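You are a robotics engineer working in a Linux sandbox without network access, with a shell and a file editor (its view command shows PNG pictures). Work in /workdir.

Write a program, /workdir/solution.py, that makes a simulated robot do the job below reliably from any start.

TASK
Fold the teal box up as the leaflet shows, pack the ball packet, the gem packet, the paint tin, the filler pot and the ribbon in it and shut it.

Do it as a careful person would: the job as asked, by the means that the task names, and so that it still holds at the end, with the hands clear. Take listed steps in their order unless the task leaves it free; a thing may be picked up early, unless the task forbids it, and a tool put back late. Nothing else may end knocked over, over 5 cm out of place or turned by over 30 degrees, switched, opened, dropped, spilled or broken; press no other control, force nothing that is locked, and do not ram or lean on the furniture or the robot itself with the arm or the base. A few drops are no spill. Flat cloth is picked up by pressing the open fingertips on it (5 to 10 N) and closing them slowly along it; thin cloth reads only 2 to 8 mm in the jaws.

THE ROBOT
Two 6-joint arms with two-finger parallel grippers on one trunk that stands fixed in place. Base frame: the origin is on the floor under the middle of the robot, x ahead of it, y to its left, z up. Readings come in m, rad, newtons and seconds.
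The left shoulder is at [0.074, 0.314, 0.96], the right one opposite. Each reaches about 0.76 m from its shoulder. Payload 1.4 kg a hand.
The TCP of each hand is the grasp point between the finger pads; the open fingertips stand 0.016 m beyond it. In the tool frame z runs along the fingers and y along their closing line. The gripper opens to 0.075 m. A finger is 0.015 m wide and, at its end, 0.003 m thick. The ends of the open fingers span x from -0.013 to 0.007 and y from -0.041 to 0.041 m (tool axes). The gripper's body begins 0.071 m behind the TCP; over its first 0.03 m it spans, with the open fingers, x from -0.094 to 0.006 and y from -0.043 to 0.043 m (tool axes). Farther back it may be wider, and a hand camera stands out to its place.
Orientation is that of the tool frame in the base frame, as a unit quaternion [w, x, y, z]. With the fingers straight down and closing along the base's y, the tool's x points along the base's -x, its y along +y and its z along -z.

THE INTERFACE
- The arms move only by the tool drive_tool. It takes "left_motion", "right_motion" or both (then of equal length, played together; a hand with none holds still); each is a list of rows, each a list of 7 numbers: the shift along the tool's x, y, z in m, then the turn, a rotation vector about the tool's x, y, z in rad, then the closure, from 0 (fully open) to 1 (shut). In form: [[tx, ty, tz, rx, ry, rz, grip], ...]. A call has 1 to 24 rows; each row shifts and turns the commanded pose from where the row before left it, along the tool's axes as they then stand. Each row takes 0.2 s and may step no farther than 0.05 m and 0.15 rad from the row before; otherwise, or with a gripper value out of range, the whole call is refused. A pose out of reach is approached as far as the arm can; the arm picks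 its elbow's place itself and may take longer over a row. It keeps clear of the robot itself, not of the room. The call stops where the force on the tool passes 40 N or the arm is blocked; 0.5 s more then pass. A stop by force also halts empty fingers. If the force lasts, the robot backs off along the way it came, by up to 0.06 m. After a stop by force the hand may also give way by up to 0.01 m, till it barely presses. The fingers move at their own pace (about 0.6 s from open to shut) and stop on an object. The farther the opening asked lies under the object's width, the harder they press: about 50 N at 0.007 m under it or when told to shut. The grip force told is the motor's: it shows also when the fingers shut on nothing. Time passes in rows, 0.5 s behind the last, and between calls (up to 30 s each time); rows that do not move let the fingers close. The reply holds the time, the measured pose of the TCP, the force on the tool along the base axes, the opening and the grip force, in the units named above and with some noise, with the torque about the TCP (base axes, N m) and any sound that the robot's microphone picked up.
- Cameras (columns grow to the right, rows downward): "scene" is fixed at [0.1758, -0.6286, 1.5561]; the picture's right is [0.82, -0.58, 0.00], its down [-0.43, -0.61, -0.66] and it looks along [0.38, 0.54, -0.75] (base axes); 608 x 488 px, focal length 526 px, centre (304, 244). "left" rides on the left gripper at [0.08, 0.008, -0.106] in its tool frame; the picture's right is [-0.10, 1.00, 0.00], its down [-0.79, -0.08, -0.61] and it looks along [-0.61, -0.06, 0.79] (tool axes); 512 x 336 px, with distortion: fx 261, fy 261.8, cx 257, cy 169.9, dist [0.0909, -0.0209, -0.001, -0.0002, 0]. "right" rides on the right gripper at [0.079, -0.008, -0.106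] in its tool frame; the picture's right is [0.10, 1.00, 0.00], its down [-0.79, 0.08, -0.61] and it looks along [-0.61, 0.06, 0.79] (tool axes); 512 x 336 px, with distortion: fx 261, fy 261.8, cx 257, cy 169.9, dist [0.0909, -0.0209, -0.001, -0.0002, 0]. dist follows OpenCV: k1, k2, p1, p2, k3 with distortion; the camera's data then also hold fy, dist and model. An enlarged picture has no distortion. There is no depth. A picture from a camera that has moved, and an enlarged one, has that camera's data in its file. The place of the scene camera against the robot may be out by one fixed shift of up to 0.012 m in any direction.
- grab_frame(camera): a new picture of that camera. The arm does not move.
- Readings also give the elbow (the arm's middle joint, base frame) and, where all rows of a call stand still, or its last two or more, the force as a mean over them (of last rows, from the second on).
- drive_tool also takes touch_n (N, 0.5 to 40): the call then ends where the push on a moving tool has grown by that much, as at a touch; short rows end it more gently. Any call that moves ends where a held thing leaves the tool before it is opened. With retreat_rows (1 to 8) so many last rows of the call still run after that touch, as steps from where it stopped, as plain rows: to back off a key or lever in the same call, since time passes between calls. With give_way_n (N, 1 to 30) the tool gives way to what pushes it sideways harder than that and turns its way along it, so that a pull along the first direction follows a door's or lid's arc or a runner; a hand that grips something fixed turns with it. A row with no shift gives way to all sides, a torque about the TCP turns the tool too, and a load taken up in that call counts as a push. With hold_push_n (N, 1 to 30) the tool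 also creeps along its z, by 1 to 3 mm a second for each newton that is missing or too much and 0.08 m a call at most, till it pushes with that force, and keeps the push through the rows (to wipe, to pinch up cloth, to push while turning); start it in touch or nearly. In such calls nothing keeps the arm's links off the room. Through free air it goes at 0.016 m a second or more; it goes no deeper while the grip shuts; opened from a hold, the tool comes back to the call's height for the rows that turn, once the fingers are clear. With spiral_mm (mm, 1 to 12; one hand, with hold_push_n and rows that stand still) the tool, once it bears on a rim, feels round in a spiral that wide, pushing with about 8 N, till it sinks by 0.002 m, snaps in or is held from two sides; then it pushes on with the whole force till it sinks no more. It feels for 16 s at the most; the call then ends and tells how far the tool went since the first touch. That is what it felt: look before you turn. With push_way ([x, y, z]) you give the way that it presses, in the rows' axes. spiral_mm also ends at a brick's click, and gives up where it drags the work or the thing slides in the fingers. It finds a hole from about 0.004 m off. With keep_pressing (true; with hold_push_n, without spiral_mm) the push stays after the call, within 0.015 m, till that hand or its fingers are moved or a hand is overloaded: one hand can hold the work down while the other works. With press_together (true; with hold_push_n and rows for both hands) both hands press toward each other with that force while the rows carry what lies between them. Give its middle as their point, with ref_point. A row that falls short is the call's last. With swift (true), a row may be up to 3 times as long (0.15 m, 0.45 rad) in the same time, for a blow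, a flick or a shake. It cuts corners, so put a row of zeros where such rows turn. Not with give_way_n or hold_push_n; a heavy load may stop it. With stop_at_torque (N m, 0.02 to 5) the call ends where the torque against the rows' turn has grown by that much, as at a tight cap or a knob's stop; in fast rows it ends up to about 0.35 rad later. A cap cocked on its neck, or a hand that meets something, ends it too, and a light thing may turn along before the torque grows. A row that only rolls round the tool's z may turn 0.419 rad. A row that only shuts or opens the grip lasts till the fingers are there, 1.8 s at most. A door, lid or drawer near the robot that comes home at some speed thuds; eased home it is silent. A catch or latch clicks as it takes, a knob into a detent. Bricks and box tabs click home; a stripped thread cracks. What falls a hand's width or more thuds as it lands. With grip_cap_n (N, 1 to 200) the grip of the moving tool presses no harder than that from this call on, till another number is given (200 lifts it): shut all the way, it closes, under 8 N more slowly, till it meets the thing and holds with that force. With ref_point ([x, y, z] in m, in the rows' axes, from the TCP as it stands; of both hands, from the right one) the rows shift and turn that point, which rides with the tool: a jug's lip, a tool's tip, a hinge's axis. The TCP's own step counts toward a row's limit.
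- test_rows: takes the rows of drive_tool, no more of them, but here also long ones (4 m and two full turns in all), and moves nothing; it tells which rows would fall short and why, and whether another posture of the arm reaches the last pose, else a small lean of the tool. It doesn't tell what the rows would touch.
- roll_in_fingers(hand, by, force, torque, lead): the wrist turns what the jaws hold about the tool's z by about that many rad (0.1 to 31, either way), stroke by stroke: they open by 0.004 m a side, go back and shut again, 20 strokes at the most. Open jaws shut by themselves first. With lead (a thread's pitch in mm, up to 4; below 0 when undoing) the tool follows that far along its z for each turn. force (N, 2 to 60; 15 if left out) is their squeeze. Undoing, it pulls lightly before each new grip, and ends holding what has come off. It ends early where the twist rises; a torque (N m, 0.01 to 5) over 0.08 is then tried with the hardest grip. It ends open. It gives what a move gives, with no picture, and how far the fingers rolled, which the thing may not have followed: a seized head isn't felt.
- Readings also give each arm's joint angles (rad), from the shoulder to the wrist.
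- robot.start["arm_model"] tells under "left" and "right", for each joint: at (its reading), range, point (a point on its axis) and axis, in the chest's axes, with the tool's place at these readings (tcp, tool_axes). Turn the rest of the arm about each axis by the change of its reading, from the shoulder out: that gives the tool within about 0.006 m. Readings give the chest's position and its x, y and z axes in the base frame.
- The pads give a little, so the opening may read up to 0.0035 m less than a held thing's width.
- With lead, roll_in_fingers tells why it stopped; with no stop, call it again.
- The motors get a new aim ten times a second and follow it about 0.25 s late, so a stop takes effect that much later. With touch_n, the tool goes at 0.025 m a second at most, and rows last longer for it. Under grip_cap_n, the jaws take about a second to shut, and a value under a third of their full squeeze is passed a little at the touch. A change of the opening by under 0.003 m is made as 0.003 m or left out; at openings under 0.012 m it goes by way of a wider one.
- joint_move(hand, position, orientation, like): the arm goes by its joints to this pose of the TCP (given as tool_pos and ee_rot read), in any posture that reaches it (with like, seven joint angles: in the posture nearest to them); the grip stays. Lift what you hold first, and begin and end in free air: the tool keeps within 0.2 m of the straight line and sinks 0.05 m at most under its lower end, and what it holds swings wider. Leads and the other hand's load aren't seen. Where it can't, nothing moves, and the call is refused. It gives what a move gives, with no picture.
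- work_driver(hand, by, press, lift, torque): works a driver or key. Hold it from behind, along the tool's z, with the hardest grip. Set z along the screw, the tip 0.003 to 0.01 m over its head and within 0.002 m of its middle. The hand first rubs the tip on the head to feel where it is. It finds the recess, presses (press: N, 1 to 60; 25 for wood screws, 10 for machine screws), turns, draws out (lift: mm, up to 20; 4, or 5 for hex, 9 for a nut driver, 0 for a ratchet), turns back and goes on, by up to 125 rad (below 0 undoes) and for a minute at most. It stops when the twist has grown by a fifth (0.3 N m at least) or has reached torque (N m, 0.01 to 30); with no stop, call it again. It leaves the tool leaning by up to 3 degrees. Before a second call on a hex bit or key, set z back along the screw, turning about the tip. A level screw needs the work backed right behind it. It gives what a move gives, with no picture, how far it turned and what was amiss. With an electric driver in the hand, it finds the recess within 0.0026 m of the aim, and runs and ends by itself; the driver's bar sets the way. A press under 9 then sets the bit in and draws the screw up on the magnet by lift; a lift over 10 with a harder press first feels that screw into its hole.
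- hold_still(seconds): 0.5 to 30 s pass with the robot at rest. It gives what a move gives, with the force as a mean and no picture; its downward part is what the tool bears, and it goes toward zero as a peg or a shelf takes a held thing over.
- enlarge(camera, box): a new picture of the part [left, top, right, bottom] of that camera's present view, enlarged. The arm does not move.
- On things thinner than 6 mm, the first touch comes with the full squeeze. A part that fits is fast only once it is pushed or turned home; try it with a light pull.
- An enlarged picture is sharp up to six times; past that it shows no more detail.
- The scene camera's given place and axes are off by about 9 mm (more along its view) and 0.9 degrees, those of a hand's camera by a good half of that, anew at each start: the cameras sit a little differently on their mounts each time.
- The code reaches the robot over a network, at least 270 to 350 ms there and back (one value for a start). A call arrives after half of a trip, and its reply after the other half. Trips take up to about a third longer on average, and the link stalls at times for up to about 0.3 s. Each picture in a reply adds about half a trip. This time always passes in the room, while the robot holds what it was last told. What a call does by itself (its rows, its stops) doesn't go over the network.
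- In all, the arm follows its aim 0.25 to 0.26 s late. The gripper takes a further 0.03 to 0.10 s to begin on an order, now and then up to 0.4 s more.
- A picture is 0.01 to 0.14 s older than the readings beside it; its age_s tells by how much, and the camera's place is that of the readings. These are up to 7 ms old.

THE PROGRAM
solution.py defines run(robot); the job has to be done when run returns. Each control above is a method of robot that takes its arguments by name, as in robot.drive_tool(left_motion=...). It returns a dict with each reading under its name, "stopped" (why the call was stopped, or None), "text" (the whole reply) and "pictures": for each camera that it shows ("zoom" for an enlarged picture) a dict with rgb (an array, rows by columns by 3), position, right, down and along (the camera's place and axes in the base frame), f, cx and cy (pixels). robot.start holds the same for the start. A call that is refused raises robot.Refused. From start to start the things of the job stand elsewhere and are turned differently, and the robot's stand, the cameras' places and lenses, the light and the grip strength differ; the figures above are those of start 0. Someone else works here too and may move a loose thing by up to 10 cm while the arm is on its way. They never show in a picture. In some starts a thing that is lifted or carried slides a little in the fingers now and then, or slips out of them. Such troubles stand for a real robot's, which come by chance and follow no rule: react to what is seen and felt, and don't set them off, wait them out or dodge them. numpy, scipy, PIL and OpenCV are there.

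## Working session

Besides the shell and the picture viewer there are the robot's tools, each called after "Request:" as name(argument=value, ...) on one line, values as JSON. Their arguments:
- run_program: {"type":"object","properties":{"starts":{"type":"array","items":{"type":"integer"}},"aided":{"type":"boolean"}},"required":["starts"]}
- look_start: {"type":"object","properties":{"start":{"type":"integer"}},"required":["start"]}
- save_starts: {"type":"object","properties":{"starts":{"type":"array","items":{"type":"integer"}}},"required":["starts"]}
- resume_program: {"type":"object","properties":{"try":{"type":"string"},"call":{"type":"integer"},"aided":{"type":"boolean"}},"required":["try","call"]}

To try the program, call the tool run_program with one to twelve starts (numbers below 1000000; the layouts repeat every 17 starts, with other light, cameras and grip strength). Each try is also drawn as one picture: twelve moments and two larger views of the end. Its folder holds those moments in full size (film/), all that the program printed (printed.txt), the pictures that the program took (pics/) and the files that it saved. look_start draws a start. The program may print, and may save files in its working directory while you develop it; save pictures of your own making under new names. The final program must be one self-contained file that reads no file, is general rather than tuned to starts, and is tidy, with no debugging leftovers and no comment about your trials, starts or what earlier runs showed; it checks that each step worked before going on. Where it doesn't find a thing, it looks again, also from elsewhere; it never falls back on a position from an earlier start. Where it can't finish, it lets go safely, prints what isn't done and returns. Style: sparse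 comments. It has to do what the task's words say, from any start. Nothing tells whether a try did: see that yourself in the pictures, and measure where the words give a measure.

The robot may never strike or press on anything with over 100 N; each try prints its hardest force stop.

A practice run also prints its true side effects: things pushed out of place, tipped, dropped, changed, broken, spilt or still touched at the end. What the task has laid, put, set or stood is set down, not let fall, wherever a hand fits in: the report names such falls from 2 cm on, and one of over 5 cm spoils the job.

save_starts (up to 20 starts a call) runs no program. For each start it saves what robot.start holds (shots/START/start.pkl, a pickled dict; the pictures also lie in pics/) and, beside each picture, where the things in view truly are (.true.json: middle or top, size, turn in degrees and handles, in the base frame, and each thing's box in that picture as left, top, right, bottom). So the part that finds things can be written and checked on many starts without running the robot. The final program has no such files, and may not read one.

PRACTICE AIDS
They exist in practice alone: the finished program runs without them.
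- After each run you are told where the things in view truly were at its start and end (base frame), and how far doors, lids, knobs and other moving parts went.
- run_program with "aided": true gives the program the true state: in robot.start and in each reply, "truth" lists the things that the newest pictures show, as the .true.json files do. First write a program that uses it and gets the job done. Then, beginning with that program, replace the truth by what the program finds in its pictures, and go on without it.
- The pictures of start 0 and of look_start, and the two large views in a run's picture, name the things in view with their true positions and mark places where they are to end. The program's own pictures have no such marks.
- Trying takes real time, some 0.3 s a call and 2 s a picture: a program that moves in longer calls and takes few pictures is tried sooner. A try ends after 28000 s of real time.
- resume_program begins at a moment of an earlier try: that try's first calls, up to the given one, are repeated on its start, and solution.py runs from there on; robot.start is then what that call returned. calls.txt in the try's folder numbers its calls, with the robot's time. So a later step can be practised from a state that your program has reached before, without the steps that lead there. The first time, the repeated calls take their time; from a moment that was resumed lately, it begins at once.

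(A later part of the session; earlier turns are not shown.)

View /workdir/pics/blank.png

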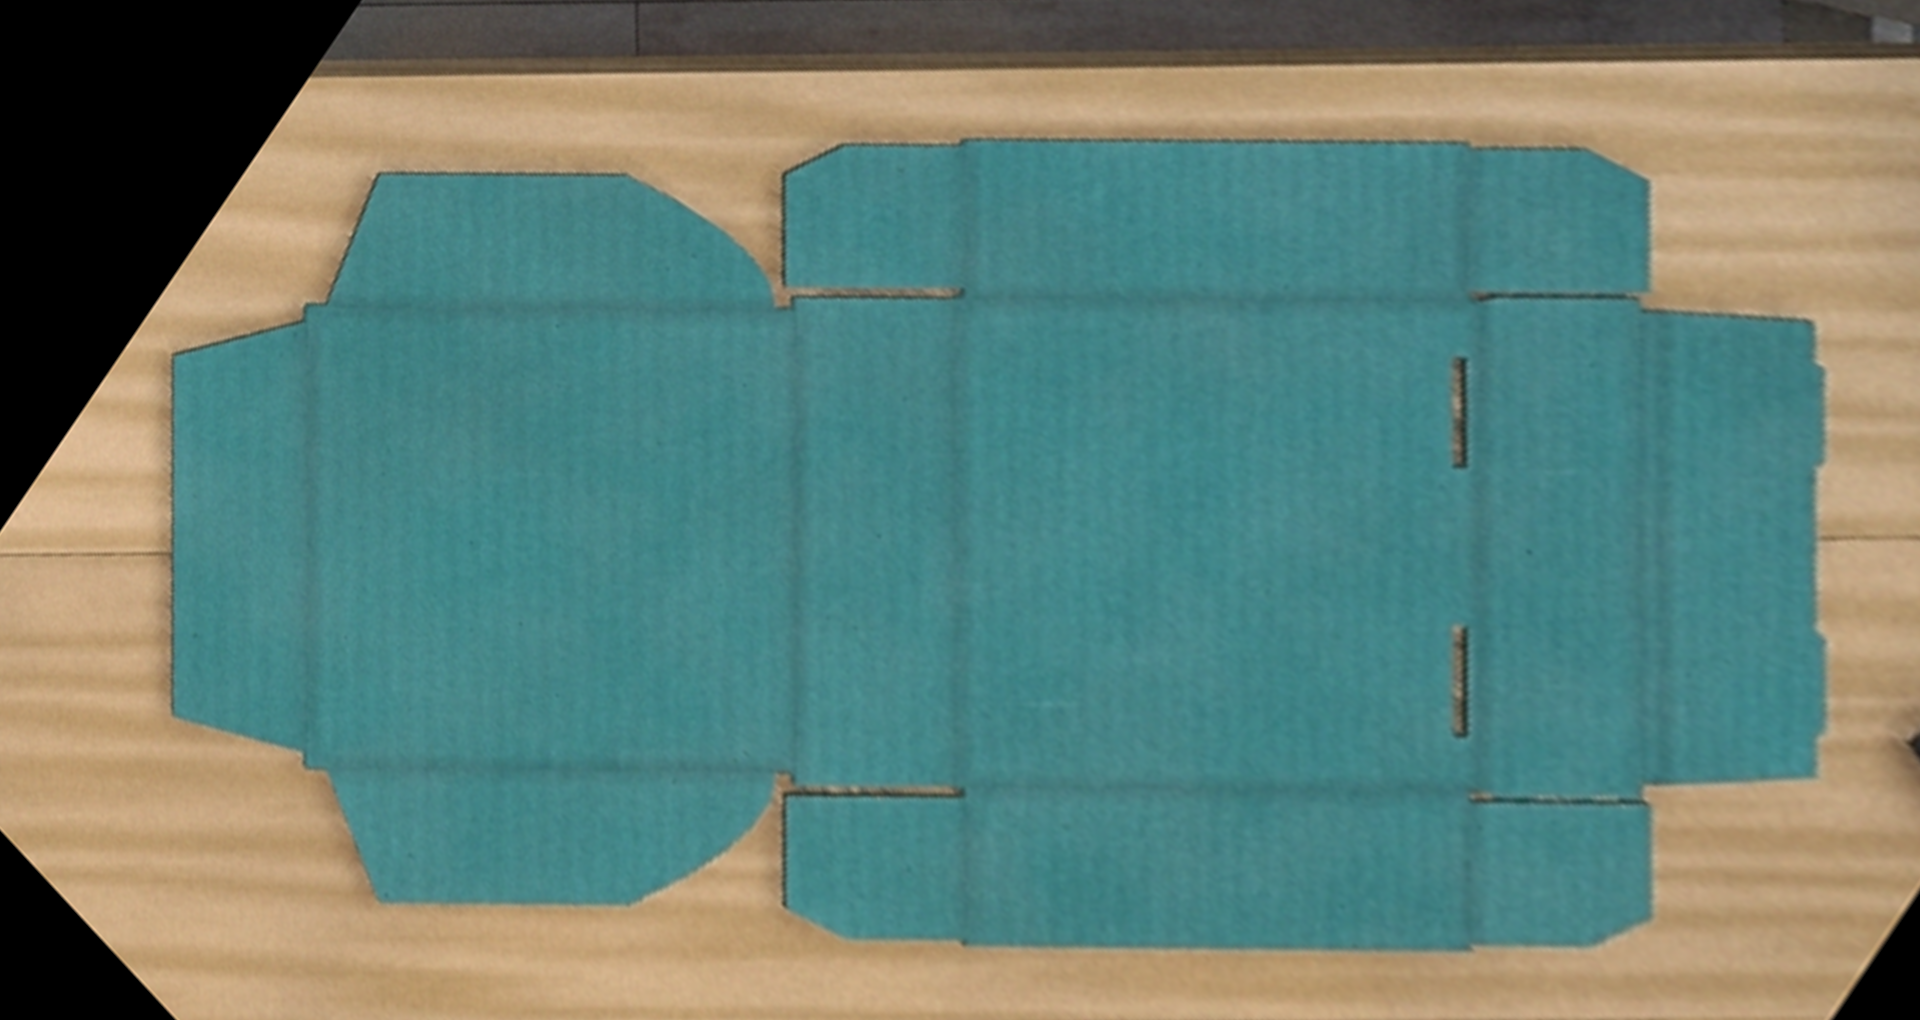

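```bash
cd /workdir/runs/003_start0; head -c 4200 printed.txt; ls pics | wc -l; ls pics | head -12; python3 - <<'E'
import cv2,numpy as np,glob
ims=[cv2.imread(f'g{i}.png') for i in range(5)]
r=cv2.imread(sorted(glob.glob('pics/*right.png'))[-1]); b=np.zeros_like(ims[0]); b[:336,:512]=r
o=np.vstack([np.hstack(ims[:3]),np.hstack(ims[3:]+[b])])
o=(255*(o/255.)**0.6).astype(np.uint8)
cv2.imwrite('/workdir/pics/t.png',o)
E
```

```text
t: 0.9
left_tool_pos: [0.2823, 0.5694, 0.9533]
left_ee_rot: [-0.001, -0.001, 1.0, 0.006]
left_ft_force: [-0.1, 0.4, 0.3]
left_mean force: [-0.28, 0.09, 0.11]
left_wrist_torque: [0.02, -0.02, -0.01]
left_gripper_width: 0.0749
left_gripper_force: 0.1
left_joint angles: [-0.787, 0.408, 0.0, 1.436, 1.29, 1.581, -0.785]
left_elbow: [0.1478, 0.389, 1.202]
right_tool_pos: [0.2646, -0.0656, 1.0069]
right_ee_rot: [0.0, -0.002, 1.0, 0.003]
right_ft_force: [-0.3, 0.1, 0.2]
right_mean force: [0.2, -0.23, -0.21]
right_wrist_torque: [0.0, -0.04, 0.0]
right_gripper_width: 0.0749
right_gripper_force: 0.0
right_joint angles: [0.754, 0.272, 0.0, 1.408, 1.459, 1.567, 0.75]
right_elbow: [0.126, -0.2379, 1.2142]
right joints allow a turn about the tool's z of: [1.222, -2.967]
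chest position: [-0.0001, 0.0001, 0.9601]
chest axes: [[1.0, 0.0, 0.0], [0.0, 1.0, 0.0], [0.0, 0.0, 1.0]] dict_keys(['stopped', 'text', 't', 'left_tool_pos', 'left_ee_rot', 'left_ft_force', 'left_mean force', 'left_wrist_torque', 'left_gripper_width', 'left_gripper_force', 'left_joint angles', 'left_elbow', 'right_tool_pos', 'right_ee_rot', 'right_ft_force', 'right_mean force', 'right_wrist_torque', 'right_gripper_width', 'right_gripper_force', 'right_joint angles', 'right_elbow', "right joints allow a turn about the tool's z of", 'chest position', 'chest axes', 'truth', 'pictures']) dict_keys([]) 0.6454207897186279
2.0 [0.2646, -0.0656, 1.0069] [0.0, -0.002, 1.0, 0.003] [-0.3, 0.1, -0.3] 1.3875973224639893
3.1 [0.2646, -0.0656, 1.0069] [0.0, -0.002, 1.0, 0.003] [0.1, -0.1, 0.4] 2.1450583934783936
t: 5.2
left_tool_pos: [0.2823, 0.5693, 0.9533]
left_ee_rot: [-0.002, -0.001, 1.0, 0.006]
left_ft_force: [-0.1, -1.1, -0.7]
left_wrist_torque: [0.03, 0.01, -0.02]
left_gripper_width: 0.0749
left_gripper_force: 0.1
left_joint angles: [-0.787, 0.408, 0.0, 1.436, 1.29, 1.581, -0.785]
left_elbow: [0.1478, 0.389, 1.202]
right_tool_pos: [0.4441, -0.1848, 0.9179]
right_ee_rot: [0.003, -0.001, 1.0, 0.0]
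right_ft_force: [-7.8, -2.6, -2.3]
right_wrist_torque: [0.02, 0.0, -0.06]
right_gripper_width: 0.0749
right_gripper_force: 0.1
right_joint angles: [0.264, 0.698, 0.0, 1.127, 1.311, 1.571, 0.262]
right_elbow: [0.2431, -0.251, 1.1618]
right joints allow a turn about the tool's z of: [1.745, -2.443]
chest position: [-0.0001, 0.0001, 0.9601]
chest axes: [[1.0, 0.0, 0.0], [0.0, 1.0, 0.0], [0.0, 0.0, 1.0]]
6.3 [0.4444, -0.1849, 0.9177] [0.003, 0.0, 1.0, 0.001] [-4.2, -0.7, -0.3] 4.707851886749268
7.5 [0.4444, -0.1849, 0.9177] [0.003, 0.0, 1.0, 0.001] [-1.5, -0.9, -0.4] 5.573795318603516
(0.002, 0, 0) 8.6 [0.4443, -0.1849, 0.9172] [0.003, -0.001, 1.0, 0.001] [-1.6, 0.9, 0.2] 6.3
(0.002, 0, 0) 9.7 [0.4418, -0.1853, 0.9156] [-0.002, -0.001, 1.0, -0.001] [3.5, 0.3, 0.2] 7.0
(0.002, 0, 0) 11.1 [0.4386, -0.1855, 0.915] [-0.003, -0.002, 1.0, -0.001] [5.4, 1.6, 0.8] 7.9
(0.002, 0, 0) 12.2 [0.4366, -0.1859, 0.9152] [-0.003, -0.002, 1.0, -0.001] [3.3, 0.5, 1.3] 8.8
(-0.002, 0, 0) 13.3 [0.4375, -0.1862, 0.9159] [-0.002, -0.001, 1.0, -0.001] [-5.5, -1.9, -1.5] 9.6
(-0.002, 0, 0) 14.4 [0.4401, -0.1864, 0.9178] [0.002, -0.001, 1.0, 0.0] [-6.5, -2.2, -2.0] 10.4
(-0.002, 0, 0) 15.5 [0.4421, -0.185, 0.9176] [0.003, -0.001, 1.0, 0.0] [-2.6, -0.1, -1.0] 11.2
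(-0.002, 0, 0) 16.6 [0.4444, -0.1856, 0.9179] [0.002, -0.001, 1.0, 0.0] [-6.7, -1.9, -1.9] 12.0
(0, 0, 0.002) 17.9 [0.4446, -0.1849, 0.9175] [0.003, -0.001, 1.0, 0.0] [-1.3, -0.3, -0.4] 12.9
(0, 0, 0.002) 18.9 [0.4446, -0.1852, 0.915] [0.003, -0.001, 1.0, 0.0] [1.3, 0.0, 0.3] 13.6
(0, 0, 0.002) 20.1 [0.4453, -0.1846, 0.9129] [0.003, -0.001, 1.0, 0.001] [-0.5, 0.9, 0.6] 14.3
(0, 0, 0.002) 21.2 [0.4442, -0.1853, 0.9095] [0.001, -0.001, 1.0, 0.0] [-2.4, -0.6, 1.0] 15.0
(0, 0, 0.002) 22.3 [0.4445, -0.1853, 0.9078] [0.002, -0.001, 1.0, 0.0] [1.1, 0.5, 0.4] 15.7
(0, 0, -0.002) 23.4 [0.4446, -0.1853, 0.9085] [0.001, -0.001, 1.0, 0.0] [-4.2, -0.9, -2.1] 16.6
(0, 0, -0.002) 24.5 [0.4445, -0.1852, 0.9095] [0.002, -0.001, 1.0, 0.0] [-2.1, 0.3, -0.1] 17.3
(0, 0, -0.002) 25.6 [0.4447, -0.1855, 0.9114] [0.002, -0.001, 1.0, 0.0] [-2.1, -1.3, -1.8] 18.0
(0, 0, -0.002) 26.7 [0.4451, -0.1851, 0.9147] [0.002, -0.001, 1.0, 0.0] [-3.6, -0.5, -0.5] 18.8
(0, 0, -0.002) 27.8 [0.445118
000_left.json
000_left.png
000_right.json
000_right.png
000_scene.json
000_scene.png
043_zoom.json
043_zoom.png
045_zoom.json
045_zoom.png
048_zoom.json
048_zoom.png
```

View /workdir/pics/t.png

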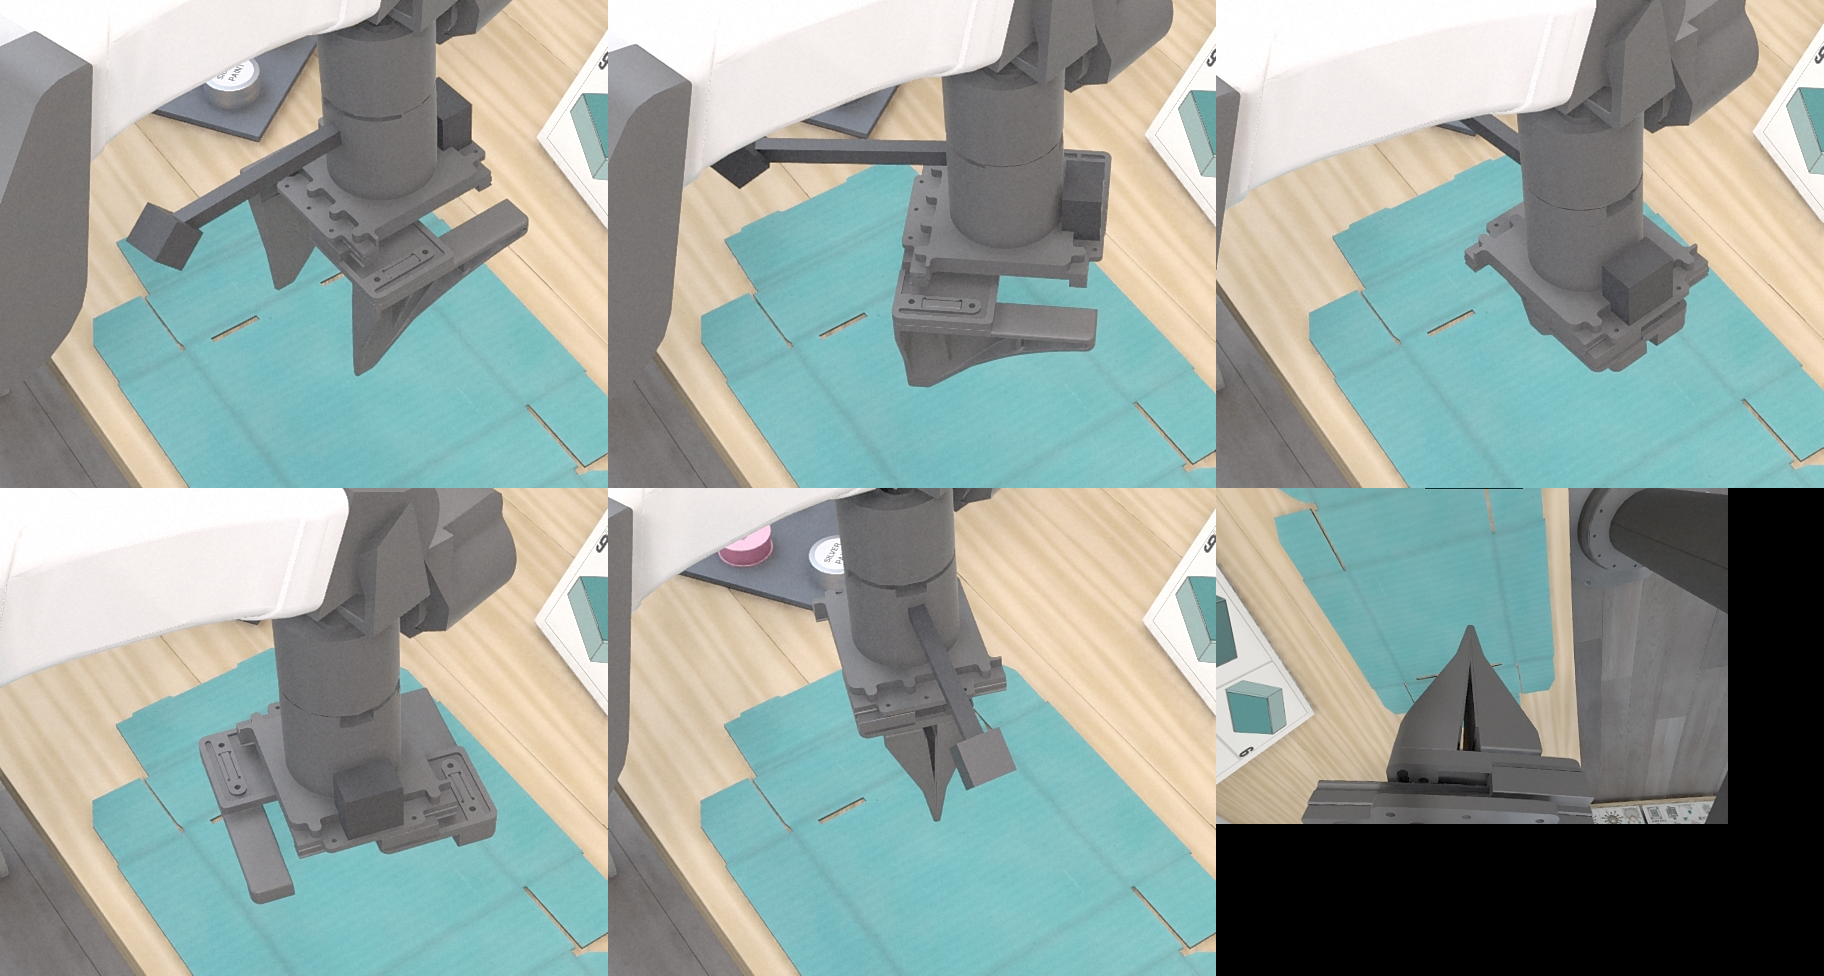

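```bash
mkdir -p /workdir/src; cd /workdir; cat > src/a_kin.py <<'E'
import cv2
import numpy as np
from scipy.optimize import least_squares
from scipy.spatial.transform import Rotation

X, Y, Z = np.eye(3)
RAD = np.pi / 180


def unit(v):
    v = np.asarray(v, float)
    return v / np.linalg.norm(v)


def rot(v):
    return cv2.Rodrigues(np.asarray(v, float))[0]


def rotvec(R):
    return Rotation.from_matrix(R).as_rotvec()


def frame(R=None, p=(0, 0, 0)):
    T = np.eye(4)
    if R is not None:
        T[:3, :3] = R
    T[:3, 3] = p
    return T


def inv(T):
    return frame(T[:3, :3].T, -T[:3, :3].T @ T[:3, 3])


def apply(T, p):
    return np.asarray(p, float) @ T[:3, :3].T + T[:3, 3]


def about(point, v):
    R = rot(v)
    return frame(R, point - R @ point)


def blend(A, B, s):
    R = A[:3, :3] @ rot(s * rotvec(A[:3, :3].T @ B[:3, :3]))
    return frame(R, (1 - s) * A[:3, 3] + s * B[:3, 3])


def gap(A, B):
    return np.linalg.norm(A[:3, 3] - B[:3, 3]), np.linalg.norm(rotvec(A[:3, :3].T @ B[:3, :3]))


def aim(z, x):
    """Tool axes with the fingers along z and the camera side as near x as may be."""
    z = unit(z)
    x = unit(x - z * (z @ x))
    return np.column_stack([x, np.cross(z, x), z])


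def heading(a):
    return np.array([np.cos(a), np.sin(a), 0.0])


def read_pose(reply, hand):
    w, x, y, z = reply[hand + "_ee_rot"]
    return frame(Rotation.from_quat([x, y, z, w]).as_matrix(), reply[hand + "_tool_pos"])


class Chain:
    """The six joints of one arm."""

    USED = [0, 1, 3, 4, 5, 6]

    def __init__(self, start, hand):
        model = start["arm_model"][hand]
        chest = np.array(start["chest position"])
        self.at = np.array(model["at"])[self.USED]
        self.range = np.array(model["range"])[self.USED]
        self.point = np.array(model["point"])[self.USED] + chest
        self.axis = np.array([unit(a) for a in np.array(model["axis"])[self.USED]])
        axes = np.array(model["tool_axes"])
        self.tool = frame(aim(axes[2], axes[0]), np.array(model["tcp"]) + chest)
        p, a = self.point, self.axis
        wrist = p[5] + a[5] * ((p[4] - p[5]) @ a[5])
        self.wrist = apply(inv(self.tool), wrist)
        self.offset = np.linalg.norm((p[1] - p[0])[:2])
        self.links = [np.linalg.norm(v) for v in (p[2] - p[1], p[3] - p[2], wrist - p[3])]
        radial = np.cross(a[1], Z)
        self.sign = np.array([a[0, 2], 1, 1, 1, -a[4] @ np.cross(a[1], unit(p[3] - wrist)),
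                              a[5] @ self.tool[:3, 2]]).round()
        self.zero = np.zeros(6)
        self.zero = self.at - self.solve(self.tool)[0]

    def frames(self, q):
        T, out = np.eye(4), []
        for point, axis, turn in zip(self.point, self.axis, q - self.at):
            T = T @ about(point, axis * turn)
            out.append(T)
        return out

    def forward(self, q):
        return self.frames(q)[-1] @ self.tool

    def solve(self, T):
        """Joint angles, the margin to the nearest limit (rad) and the arm's corner points."""
        wrist = apply(T, self.wrist)
        d = wrist - self.point[0]
        swing = np.arctan2(d[1], d[0])
        radial = heading(swing)
        normal = np.cross(Z, radial)
        z = T[:3, 2]
        u = unit(z - normal * (z @ normal))
        l1, l2, l3 = self.links
        shoulder = np.r_[self.point[0, :2], self.point[1, 2]] + self.offset * radial
        knuckle = wrist - l3 * u
        r, h = (knuckle - shoulder) @ radial, (knuckle - shoulder)[2]
        c = (r * r + h * h - l1 * l1 - l2 * l2) / (2 * l1 * l2)
        bend = np.arccos(np.clip(c, -1, 1))
        rise = np.arctan2(h, r) + np.arctan2(l2 * np.sin(bend), l1 + l2 * np.cos(bend))
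        pitch = rise - bend + np.pi / 2 - np.arctan2(u @ radial, -u[2])
        back = np.cross(normal, u)
        roll = np.arctan2(np.cross(back, T[:3, 0]) @ z, back @ T[:3, 0])
        q = self.zero + self.sign * [swing, -rise, bend, pitch, -np.arcsin(z @ normal), roll]
        margin = min((q - self.range[:, 0]).min(), (self.range[:, 1] - q).min(), 2 * (0.93 - c))
        elbow = shoulder + l1 * (np.cos(rise) * radial + np.sin(rise) * Z)
        return q, margin, np.array([shoulder, elbow, knuckle, wrist])
E
cat > dev_motion.py <<'E'
import pickle, time
class Rig:
    def __init__(s, robot):
        s.robot=robot; s.r=robot.start
        try: st=robot.start; st['arm_model']
        except KeyError: st=START
        s.chain={h:Chain(st,h) for h in ('left','right')}
        s.cmd={h:read_pose(s.r,h) for h in s.chain}
        s.grip={h:float(np.clip(1-s.r[h+'_gripper_width']/.075,0,1)) for h in s.chain}
        s.log=[]
    def rows(s,h,Ts,grip,v,w):
        out=[];A=s.cmd[h]
        for B in Ts:
            d,a=gap(A,B); n=max(1,int(np.ceil(max(d/(v*.2),a/(w*.2)))))
            out+=[blend(A,B,(i+1)/n) for i in range(n)]; A=B
        return out
    def move(s,h,Ts,grip=None,v=.15,w=.7,**kw):
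        if grip is not None: s.grip[h]=grip
        if isinstance(Ts,np.ndarray): Ts=[Ts]
        P=s.rows(h,Ts,grip,v,w)
        for i in range(0,len(P),24):
            rows=[]
            for B in P[i:i+24]:
                D=inv(s.cmd[h])@B; rows.append([*map(float,D[:3,3]),*map(float,rotvec(D[:3,:3])),s.grip[h]]); s.cmd[h]=B
            s.r=s.robot.drive_tool(**{h+'_motion':rows},**kw)
            if s.r['stopped']:
                print('STOP',h,s.r['stopped']); s.cmd[h]=read_pose(s.r,h); break
        return s.r
    def snap(s,cam,tag='',box=None):
        r=s.robot.enlarge(camera=cam,box=box) if box else s.robot.grab_frame(camera=cam)
        s.log.append(dict(tag=tag,cam=cam,r=r,last={k:v for k,v in s.r.items() if k!='pictures'},cmd=dict(s.cmd)))
        return r
    def save(s):
        pickle.dump(dict(start=s.robot.start,log=s.log),open('log.pkl','wb'))
E
cat > exp.py <<'E'
def run(robot):
    g=Rig(robot); rng=np.random.default_rng(1)
    b=[t for t in robot.start['truth'] if t['name']=='teal box'][0]
    B=frame(rot(Z*(b['yaw']-180)*RAD),b['centre'])
    home={h:g.cmd[h].copy() for h in g.cmd}
    park={'right':frame(aim(-Z,Y),[.1,-.62,1.0]),'left':frame(aim(-Z,-X),[.28,.5,1.0])}
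    g.move('left',park['left'])
    for h in ('right','left'):
        n=0
        while n<18:
            base=g.chain[h].point[0]
            p=apply(B,[rng.uniform(-.12,.08),rng.uniform(-.25,.12) if h=='right' else rng.uniform(-.05,.15),rng.uniform(.07,.2)])
            az=np.arctan2(*(p-base)[1::-1])
            R=aim(-Z+np.r_[rng.uniform(-.6,.6,2),0],heading(az+np.pi+rng.uniform(-1.4,1.4)))
            T=frame(R,p)
            if min(g.chain[h].solve(blend(g.cmd[h],T,s))[1] for s in (.25,.5,.75,1))<.12: continue
            c=apply(T,[.08,0,-.106]);d=R@[-.61,0,.79]; hit=apply(inv(B),c+d*(.74-c[2])/d[2])
            if d[2]>-.6 or abs(hit[0])>.16 or not -.33<hit[1]<.2: continue
            r=g.move(h,T,grip=[0,0,.5,1][n%4]); n+=1
            r=g.snap(h)
            q=np.array(g.r[h+'_joint angles'])[Chain.USED]
            print(h,np.round(gap(read_pose(g.r,h),T),4),np.round(gap(read_pose(g.r,h),g.chain[h].forward(q)),4),np.abs(g.chain[h].solve(T)[0]-q).max().round(3))
        g.move(h,[frame(aim(-Z,-X),[.3,g.chain[h].point[0][1],.97]),park[h]],grip=0)
    print(r.keys())
    c=robot.start['pictures']['scene']
    g.snap('scene')
    for x in(-.07,.07):
        for y in(-.27,-.13,0,.13):
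            d=apply(B,[x,y,0])-c['position']; z=d@c['along']
            u=c['cx']+c['f']*(d@c['right'])/z; v=c['cy']+c['f']*(d@c['down'])/z; half=c['f']/z*.1
            g.snap('scene','z',[int(max(0,u-half*1.25)),int(max(0,v-half)),int(min(608,u+half*1.25)),int(min(488,v+half))])
    g.save()
E
cat > b.sh <<'E'
#!/bin/bash
cd /workdir; cat src/*.py "$@" > solution.py; python3 -m py_compile solution.py
E
chmod +x b.sh; ./b.sh dev_motion.py exp.py
python3 - <<'E'
import sys; sys.path.insert(0,'/workdir')
from solution import *
s=pickle.load(open('/workdir/shots/0/start.pkl','rb'))
for h in('left','right'):
    c=Chain(s,h); print(c.sign,c.zero,c.links,c.wrist,c.offset)
    q=c.at+np.array([.2,.3,-.2,-.4,.5,.6]); print(c.solve(c.forward(q))[0]-q)
E
```

```text
[-1.  1.  1.  1. -1. -1.] [-4.13507577e-05  1.57112767e+00  2.39546128e-01 -2.39981488e-01
  1.57075175e+00 -2.27003740e-05] [np.float64(0.26398297293575584), np.float64(0.25230842237230217), np.float64(0.07395918342546037)] [-4.39597530e-02 -2.53903671e-05 -1.66267848e-01] 0.02001124683771603
[-3.79797927e-06 -9.52962568e-06  1.66429536e-04 -1.46267892e-04
  8.38155189e-06 -1.71033695e-05]
[1. 1. 1. 1. 1. 1.] [-1.01104017e-04  1.57084042e+00  2.39996791e-01 -2.39867385e-01
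  1.57074178e+00  7.29440527e-05] [np.float64(0.26403232756615236), np.float64(0.2522228578063455), np.float64(0.07399643355608909)] [-4.40086602e-02  8.97310769e-06 -1.66235502e-01] 0.020021238722916217
[-5.59508848e-06  8.07245375e-06 -2.39892826e-05  1.14831244e-05
  2.66363406e-07 -2.51699767e-05]
```

Request:
run_program(starts=[7,5], aided=true)

```text
start 7: the program ran to its end; ended at 125 s after 84 calls; force stops 0; side effects: none; picture: runs/004_start7/film.png
truly, at the start (base frame, m): teal box middle [0.4, -0.177, 0.741], turned 173.0 degrees; ball packet middle [0.422, 0.274, 0.758], turned 70.0 degrees; teal box inside top [0.4, -0.179, 0.743], turned 173.0 degrees; gem packet middle [0.511, 0.283, 0.757], turned 70.0 degrees; paint tin middle [0.561, 0.179, 0.758], turned 70.0 degrees; filler pot middle [0.589, 0.254, 0.758], turned 70.0 degrees; ribbon middle [0.483, 0.208, 0.757], turned 70.0 degrees; teal box right front ear middle [0.306, -0.053, 0.741], turned to -0.0 degrees (shut 90.0, open 0.0); teal box right side middle [0.292, -0.165, 0.741], turned to -0.0 degrees (shut 90.0, open 0.0); teal box front wall middle [0.413, -0.065, 0.741], turned to -0.0 degrees (shut 90.0, open 0.0); teal box wall top middle [0.417, -0.035, 0.741], turned to -0.0 degrees (shut 90.0, open 0.0); teal box inner wall middle [0.42, -0.006, 0.741], turned to -0.0 degrees (shut 90.0, open 0.0); supplies board middle [0.486, 0.25, 0.758], turned 70.0 degrees; teal box right back ear middle [0.279, -0.276, 0.741], turned to 0.0 degrees (shut 90.0, open 0.0); teal box back wall middle [0.386, -0.29, 0.741], turned to -0.0 degrees (shut 90.0, open 0.0); teal box left front ear middle [0.52, -0.078, 0.741], turned to -0.0 degrees (shut 90.0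, open 0.0)
truly, at the end (base frame, m): teal box middle [0.4, -0.177, 0.741], turned 173.0 degrees; teal box inside top [0.4, -0.179, 0.743], turned 173.0 degrees; teal box right lid wing middle [0.276, -0.389, 0.741], turned to 0.0 degrees (shut 90.0, open 0.0); teal box lid middle [0.374, -0.397, 0.741], turned to 0.0 degrees (shut 90.0, open 0.0)
truly, parts that move: teal box right front ear turns from 90 (shut) to 0 (open) degrees: -0 at the start, -0 to -0 on the way, -0 at the end; teal box right side turns from 90 (shut) to 0 (open) degrees: -0 at the start, -0 to -0 on the way, -0 at the end; teal box front wall turns from 90 (shut) to 0 (open) degrees: -0 at the start, -0 to -0 on the way, -0 at the end; teal box wall top turns from 90 (shut) to 0 (open) degrees: -0 at the start, -0 to -0 on the way, -0 at the end; teal box inner wall turns from 90 (shut) to 0 (open) degrees: -0 at the start, -0 to -0 on the way, -0 at the end; teal box right back ear turns from 90 (shut) to 0 (open) degrees: 0 at the start, 0 to 0 on the way, 0 at the end; teal box back wall turns from 90 (shut) to 0 (open) degrees: -0 at the start, -0 to -0 on the way, -0 at the end; teal box left front ear turns from 90 (shut) to 0 (open) degrees: -0 at the start, -0 to -0 on the way, -0 at the end
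right [0.0032 0.0071] [0.0002 0.001 ] 0.013
right [0.0018 0.006 ] [0.0005 0.0017] 0.006
right [0.0033 0.013 ] [0.0005 0.0017] 0.007
right [0.0028 0.0094] [0.0004 0.0012] 0.014
right [0.0007 0.0101] [0.0004 0.0028] 0.008
right [0.002  0.0082] [0.0003 0.0021] 0.007
right [0.0028 0.0078] [0.0003 0.0024] 0.014
right [0.0022 0.0058] [0.0005 0.0012] 0.01
right [0.0012 0.0105] [0.0005 0.0022] 0.006
right [0.0021 0.0072] [0.0005 0.0027] 0.016
right [0.0027 0.0065] [0.0005 0.003 ] 0.01
right [0.001  0.0065] [0.0006 0.0011] 0.011
right [0.0038 0.0106] [0.0005 0.0009] 0.009
right [0.0013 0.0107] [0.0003 0.0023] 0.007
right [0.003  0.0064] [0.0003 0.0015] 0.008
right [0.0009 0.0054] [0.0001 0.0017] 0.008
right [0.0013 0.0117] [0.0005 0.0015] 0.009
right [0.0012 0.0109] [0.0007 0.0022] 0.007
left [0.0041 0.0078] [0.0005 0.0016] 0.025
left [0.0033 0.0085] [0.0006 0.0034] 0.027
left [0.0034 0.0148] [0.0007 0.0024] 0.009
left [0.0038 0.0061] [0.0005 0.0019] 0.023
left [0.0055 0.0121] [0.0004 0.0023] 0.011
left [0.0018 0.0094] [0.0004 0.0025] 0.007
left [0.0029 0.0218] [0.0005 0.0027] 0.015
left [0.0032 0.012 ] [0.0003 0.0013] 0.02
left [0.0033 0.01  ] [0.0004 0.0006] 0.011
left [0.0017 0.0129] [0.0004 0.0014] 0.009
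left [0.0041 0.0149] [0.0001 0.0013] 0.014
left [0.0056 0.0147] [0.0005 0.0013] 0.016
left [0.0054 0.0015] [0.0005 0.0016] 0.014
left [0.0029 0.008 ] [0.0004 0.0024] 0.006
left [0.0026 0.0112] [0.0005 0.0012] 0.007
left [0.0034 0.0104] [0.0006 0.0023] 0.011
left [0.0035 0.01  ] [0.0002 0.0023] 0.009
left [0.002  0.0043] [0.0009 0.0024] 0.007
dict_keys(['stopped', 'text', 'taken', 'truth', 'pictures'])

start 5: the program ran to its end; ended at 123 s after 84 calls; force stops 0; side effects: none; picture: runs/004_start5/film.png
truly, at the start (base frame, m): teal box middle [0.358, -0.183, 0.741], turned 176.0 degrees; ball packet middle [0.39, 0.312, 0.758], turned 5.0 degrees; teal box inside top [0.358, -0.185, 0.743], turned 176.0 degrees; gem packet middle [0.437, 0.236, 0.757], turned 5.0 degrees; paint tin middle [0.365, 0.146, 0.758], turned 5.0 degrees; filler pot middle [0.444, 0.153, 0.758], turned 5.0 degrees; ribbon middle [0.357, 0.229, 0.757], turned 5.0 degrees; supplies board middle [0.396, 0.244, 0.758], turned 5.0 degrees; teal box right front ear middle [0.258, -0.064, 0.741], turned to -0.0 degrees (shut 90.0, open 0.0); teal box right side middle [0.25, -0.176, 0.741], turned to -0.0 degrees (shut 90.0, open 0.0); teal box front wall middle [0.365, -0.07, 0.741], turned to -0.0 degrees (shut 90.0, open 0.0); teal box wall top middle [0.367, -0.04, 0.741], turned to -0.0 degrees (shut 90.0, open 0.0); teal box inner wall middle [0.369, -0.011, 0.741], turned to -0.0 degrees (shut 90.0, open 0.0); teal box left front ear middle [0.473, -0.077, 0.741], turned to -0.0 degrees (shut 90.0, open 0.0); teal box right back ear middle [0.243, -0.288, 0.741], turned to 0.0 degrees (shut 90.0, open 0.0); teal box left side middle [0.466, -0.19, 0.741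], turned to -0.0 degrees (shut 90.0, open 0.0)
truly, at the end (base frame, m): teal box middle [0.358, -0.183, 0.741], turned 176.0 degrees; teal box inside top [0.358, -0.185, 0.743], turned 176.0 degrees; gem packet middle [0.437, 0.236, 0.757], turned 5.0 degrees; paint tin middle [0.365, 0.146, 0.758], turned 5.0 degrees; filler pot middle [0.444, 0.153, 0.758], turned 5.0 degrees; supplies board middle [0.396, 0.244, 0.758], turned 5.0 degrees; teal box lid flap middle [0.337, -0.507, 0.741], turned to 0.0 degrees (shut 90.0, open 0.0); teal box lid middle [0.344, -0.404, 0.741], turned to 0.0 degrees (shut 90.0, open 0.0)
truly, parts that move: teal box right front ear turns from 90 (shut) to 0 (open) degrees: -0 at the start, -0 to -0 on the way, -0 at the end; teal box right side turns from 90 (shut) to 0 (open) degrees: -0 at the start, -0 to -0 on the way, -0 at the end; teal box front wall turns from 90 (shut) to 0 (open) degrees: -0 at the start, -0 to -0 on the way, -0 at the end; teal box wall top turns from 90 (shut) to 0 (open) degrees: -0 at the start, -0 to -0 on the way, -0 at the end; teal box inner wall turns from 90 (shut) to 0 (open) degrees: -0 at the start, -0 to -0 on the way, -0 at the end; teal box left front ear turns from 90 (shut) to 0 (open) degrees: -0 at the start, -0 to -0 on the way, -0 at the end; teal box right back ear turns from 90 (shut) to 0 (open) degrees: 0 at the start, 0 to 0 on the way, 0 at the end; teal box left side turns from 90 (shut) to 0 (open) degrees: -0 at the start, -0 to -0 on the way, -0 at the end
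right [0.0035 0.0087] [0.0002 0.0018] 0.01
right [0.001  0.0093] [0.0004 0.002 ] 0.01
right [0.0035 0.0071] [0.0003 0.0027] 0.014
right [0.0009 0.0041] [0.0006 0.003 ] 0.005
right [0.0022 0.0066] [0.0004 0.0028] 0.009
right [0.003  0.0099] [0.0004 0.0011] 0.009
right [0.003  0.0122] [0.0002 0.0012] 0.013
right [0.0023 0.0083] [0.0005 0.0027] 0.012
right [0.0024 0.0094] [0.0006 0.0019] 0.009
right [0.0023 0.0069] [0.0005 0.0011] 0.01
right [0.0023 0.0173] [0.0005 0.0021] 0.01
right [0.0033 0.0082] [0.0003 0.0015] 0.021
right [0.0004 0.0086] [0.0004 0.0016] 0.007
right [0.0005 0.0149] [0.0004 0.0007] 0.008
right [0.0007 0.0083] [0.0005 0.0032] 0.009
right [0.004  0.0031] [0.0002 0.003 ] 0.018
right [0.0026 0.0099] [0.0003 0.002 ] 0.009
right [0.0025 0.0138] [0.0004 0.0008] 0.013
left [0.0032 0.012 ] [0.0005 0.0024] 0.008
left [0.0038 0.0111] [0.0008 0.0025] 0.014
left [0.0013 0.0055] [0.0005 0.0022] 0.009
left [0.0032 0.0099] [0.0003 0.0015] 0.009
left [0.003  0.0115] [0.0004 0.0016] 0.008
left [0.0018 0.0059] [0.0004 0.0018] 0.007
left [0.0025 0.012 ] [0.0006 0.0016] 0.012
left [0.0028 0.0123] [0.0005 0.0011] 0.007
left [0.0015 0.0128] [0.0006 0.0008] 0.011
left [0.0019 0.0065] [0.0003 0.0025] 0.012
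left [0.0106 0.1044] [0.0004 0.0019] 0.059
left [0.0114 0.0822] [0.0005 0.0014] 0.047
left [0.0089 0.0883] [0.0007 0.0012] 0.093
left [0.0119 0.101 ] [0.0002 0.0024] 0.132
left [0.019  0.0972] [0.0007 0.0027] 0.085
left [0.0102 0.0968] [0.0004 0.0016] 0.084
left [0.0139 0.089 ] [0.0006 0.0021] 0.093
left [0.0093 0.092 ] [0.0006 0.0016] 0.122
dict_keys(['stopped', 'text', 'taken', 'truth', 'pictures'])
```

```bash
cd /workdir; ls runs; head -c 2500 runs/*_start7/printed.txt
```

```text
002_start0
003_start0
004_start5
004_start7
right [0.0032 0.0071] [0.0002 0.001 ] 0.013
right [0.0018 0.006 ] [0.0005 0.0017] 0.006
right [0.0033 0.013 ] [0.0005 0.0017] 0.007
right [0.0028 0.0094] [0.0004 0.0012] 0.014
right [0.0007 0.0101] [0.0004 0.0028] 0.008
right [0.002  0.0082] [0.0003 0.0021] 0.007
right [0.0028 0.0078] [0.0003 0.0024] 0.014
right [0.0022 0.0058] [0.0005 0.0012] 0.01
right [0.0012 0.0105] [0.0005 0.0022] 0.006
right [0.0021 0.0072] [0.0005 0.0027] 0.016
right [0.0027 0.0065] [0.0005 0.003 ] 0.01
right [0.001  0.0065] [0.0006 0.0011] 0.011
right [0.0038 0.0106] [0.0005 0.0009] 0.009
right [0.0013 0.0107] [0.0003 0.0023] 0.007
right [0.003  0.0064] [0.0003 0.0015] 0.008
right [0.0009 0.0054] [0.0001 0.0017] 0.008
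right [0.0013 0.0117] [0.0005 0.0015] 0.009
right [0.0012 0.0109] [0.0007 0.0022] 0.007
left [0.0041 0.0078] [0.0005 0.0016] 0.025
left [0.0033 0.0085] [0.0006 0.0034] 0.027
left [0.0034 0.0148] [0.0007 0.0024] 0.009
left [0.0038 0.0061] [0.0005 0.0019] 0.023
left [0.0055 0.0121] [0.0004 0.0023] 0.011
left [0.0018 0.0094] [0.0004 0.0025] 0.007
left [0.0029 0.0218] [0.0005 0.0027] 0.015
left [0.0032 0.012 ] [0.0003 0.0013] 0.02
left [0.0033 0.01  ] [0.0004 0.0006] 0.011
left [0.0017 0.0129] [0.0004 0.0014] 0.009
left [0.0041 0.0149] [0.0001 0.0013] 0.014
left [0.0056 0.0147] [0.0005 0.0013] 0.016
left [0.0054 0.0015] [0.0005 0.0016] 0.014
left [0.0029 0.008 ] [0.0004 0.0024] 0.006
left [0.0026 0.0112] [0.0005 0.0012] 0.007
left [0.0034 0.0104] [0.0006 0.0023] 0.011
left [0.0035 0.01  ] [0.0002 0.0023] 0.009
left [0.002  0.0043] [0.0009 0.0024] 0.007
dict_keys(['stopped', 'text', 'taken', 'truth', 'pictures'])
```

```bash
cd /workdir; head -c 600 runs/004_start5/calls.txt; python3 - <<'E'
import pickle,cv2,numpy as np
L=pickle.load(open('runs/004_start5/log.pkl','rb'))['log']
print(L[28]['last']['text'][-900:]); print(L[28]['r']['text'], L[28]['r']['taken'])
L=pickle.load(open('runs/004_start7/log.pkl','rb'))['log']
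ims=[l['r']['pictures'][l['cam']]['rgb'][:,:,::-1] for l in L[:36]]
ims=ims[:6]+ims[18:24]
cv2.imwrite('pics/t.png',np.vstack([np.hstack(ims[i*3:i*3+3]) for i in range(4)]))
print({k:v for k,v in L[0]['r']['pictures']['right'].items() if k!='rgb'})
E
```

```text
1 2.9 s drive_tool
2 4.8 s drive_tool
3 5.2 s grab_frame
4 7.9 s drive_tool
5 8.3 s grab_frame
6 10.4 s drive_tool
7 10.8 s grab_frame
8 13.6 s drive_tool
9 13.9 s grab_frame
10 18.4 s drive_tool
11 18.8 s grab_frame
12 20.9 s drive_tool
13 21.2 s grab_frame
14 23.8 s drive_tool
15 24.1 s grab_frame
16 27.0 s drive_tool
17 27.4 s grab_frame
18 30.2 s drive_tool
19 30.6 s grab_frame
20 32.9 s drive_tool
21 33.3 s grab_frame
22 37.6 s drive_tool
23 38.1 s grab_frame
24 40.1 s drive_tool
25 40.5 s grab_frame
26 44.6 s drive_tool
27 44.9 s grab_frame
28 47.6 s drive_tool
29 48.0 s grab_frame
30 5015]
left_ee_rot: [-0.089, 0.861, 0.425, 0.264]
left_ft_force: [1.7, -2.8, 0.0]
left_wrist_torque: [-0.04, 0.03, 0.03]
left_gripper_width: 0.0381
left_gripper_force: 0.1
left_joint angles: [1.255, 0.955, 0.0, 1.19, 1.276, 2.07, -0.899]
left_elbow: [0.133, 0.0759, 1.112]
left hand out of reach, approached as far as the arm can: row 5 (row 5: the arm would meet the robot's body; short by 0.009 m and 0.087 rad)
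right_tool_pos: [0.0981, -0.6192, 0.9996]
right_ee_rot: [0.003, 0.705, 0.709, -0.001]
right_ft_force: [-0.1, 0.9, 0.0]
right_wrist_torque: [-0.05, 0.03, 0.03]
right_gripper_width: 0.0749
right_gripper_force: 0.0
right_joint angles: [-1.466, 0.363, 0.0, 1.314, 1.459, 1.567, 0.098]
right_elbow: [0.0722, -0.4132, 1.2069]
left joints allow a turn about the tool's z of: [1.047, -2.967]
chest position: [0.0001, -0.0001, 0.9599]
chest axes: [[1.0, 0.0, 0.0], [0.0, 1.0, 0.0], [0.0, 0.0, 1.0]]
taken 
{'position': array([ 0.2794, -0.1085,  0.9632]), 'right': array([-0.3264,  0.8748, -0.3582]), 'down': array([0.7789, 0.4636, 0.4224]), 'along': array([ 0.5356, -0.1412, -0.8327]), 'f': 261.0, 'cx': 257.0, 'cy': 169.9, 'fy': 261.8, 'dist': array([ 0.0909, -0.0209, -0.001 , -0.0002,  0.    ]), 'model': 'radial', 'age_s': 0.031}
```

View /workdir/pics/t.png

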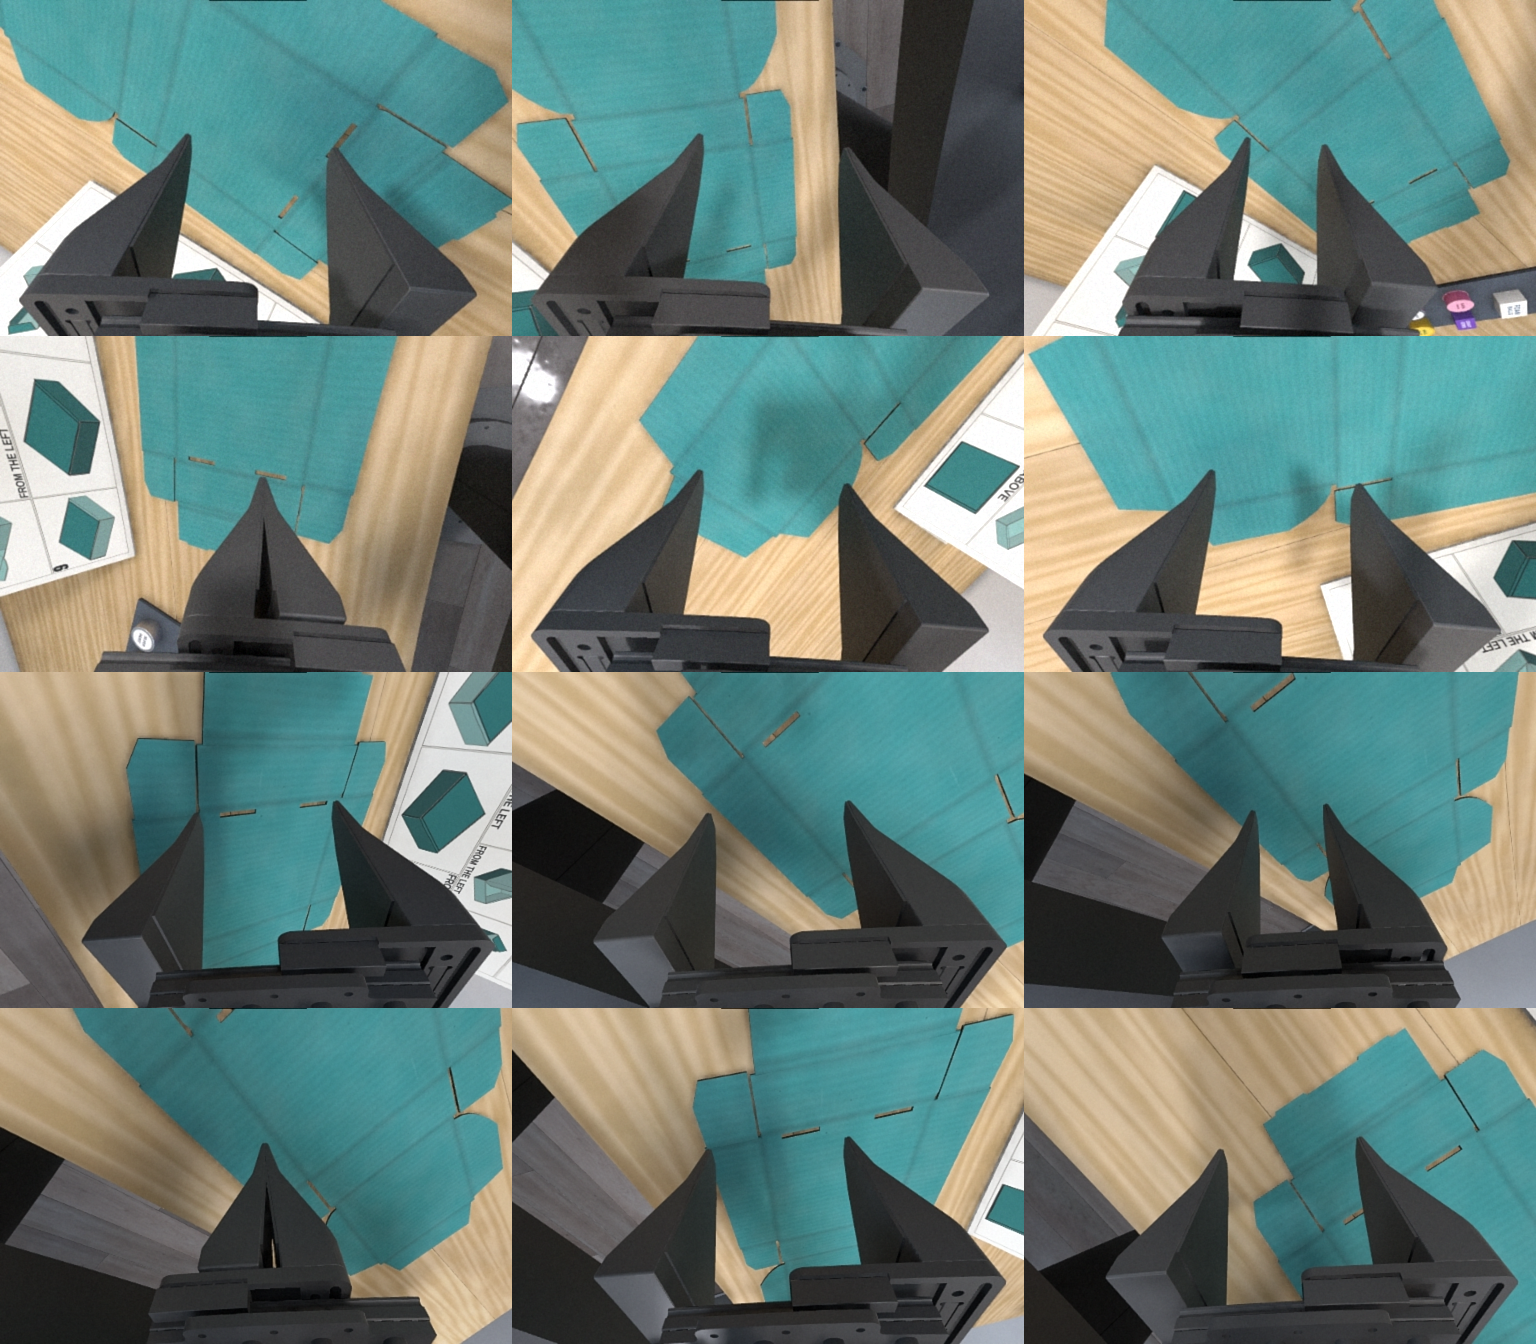

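```bash
cd /workdir; cat > rect2.py <<'E'
import pickle,cv2,numpy as np
from solution import *
D=pickle.load(open('runs/004_start7/log.pkl','rb'));L=D['log']
b=[t for t in D['start']['truth'] if t['name']=='teal box'][0]
B=frame(rot(Z*(b['yaw']-180)*RAD),b['centre'])
Zs=[l['r']['pictures']['zoom'] for l in L if l['tag']=='z']
s=4
ys,xs=np.meshgrid((np.arange(580*s)/s-365)/1000,(np.arange(300*s)/s-150)/1000)
def render(B):
    P=apply(B,np.stack([xs,ys,0*xs+.0015],-1)); out=np.zeros(xs.shape+(3,),np.uint8);best=np.full(xs.shape,1e9)
    for c in Zs:
        d=P-c['position'];z=d@c['along'];u=c['cx']+c['f']*(d@c['right'])/z;v=c['cy']+c['f']*(d@c['down'])/z
        im=cv2.remap(c['rgb'],u.astype('f4'),v.astype('f4'),cv2.INTER_CUBIC); e=np.maximum(abs(u-304)/304,abs(v-244)/244)
        m=(e<best)&(e<1);out[m]=im[m];best[m]=e[m]
    return out
o=render(B)
cv2.imwrite('pics/blank.png',o[:,:,::-1]); np.save('pics/blank.npy',o)
cv2.imwrite('pics/t.png',np.hstack([Zs[3]['rgb'],Zs[5]['rgb']])[:,:,::-1])
E
python3 rect2.py
```

```text
(no output)
```

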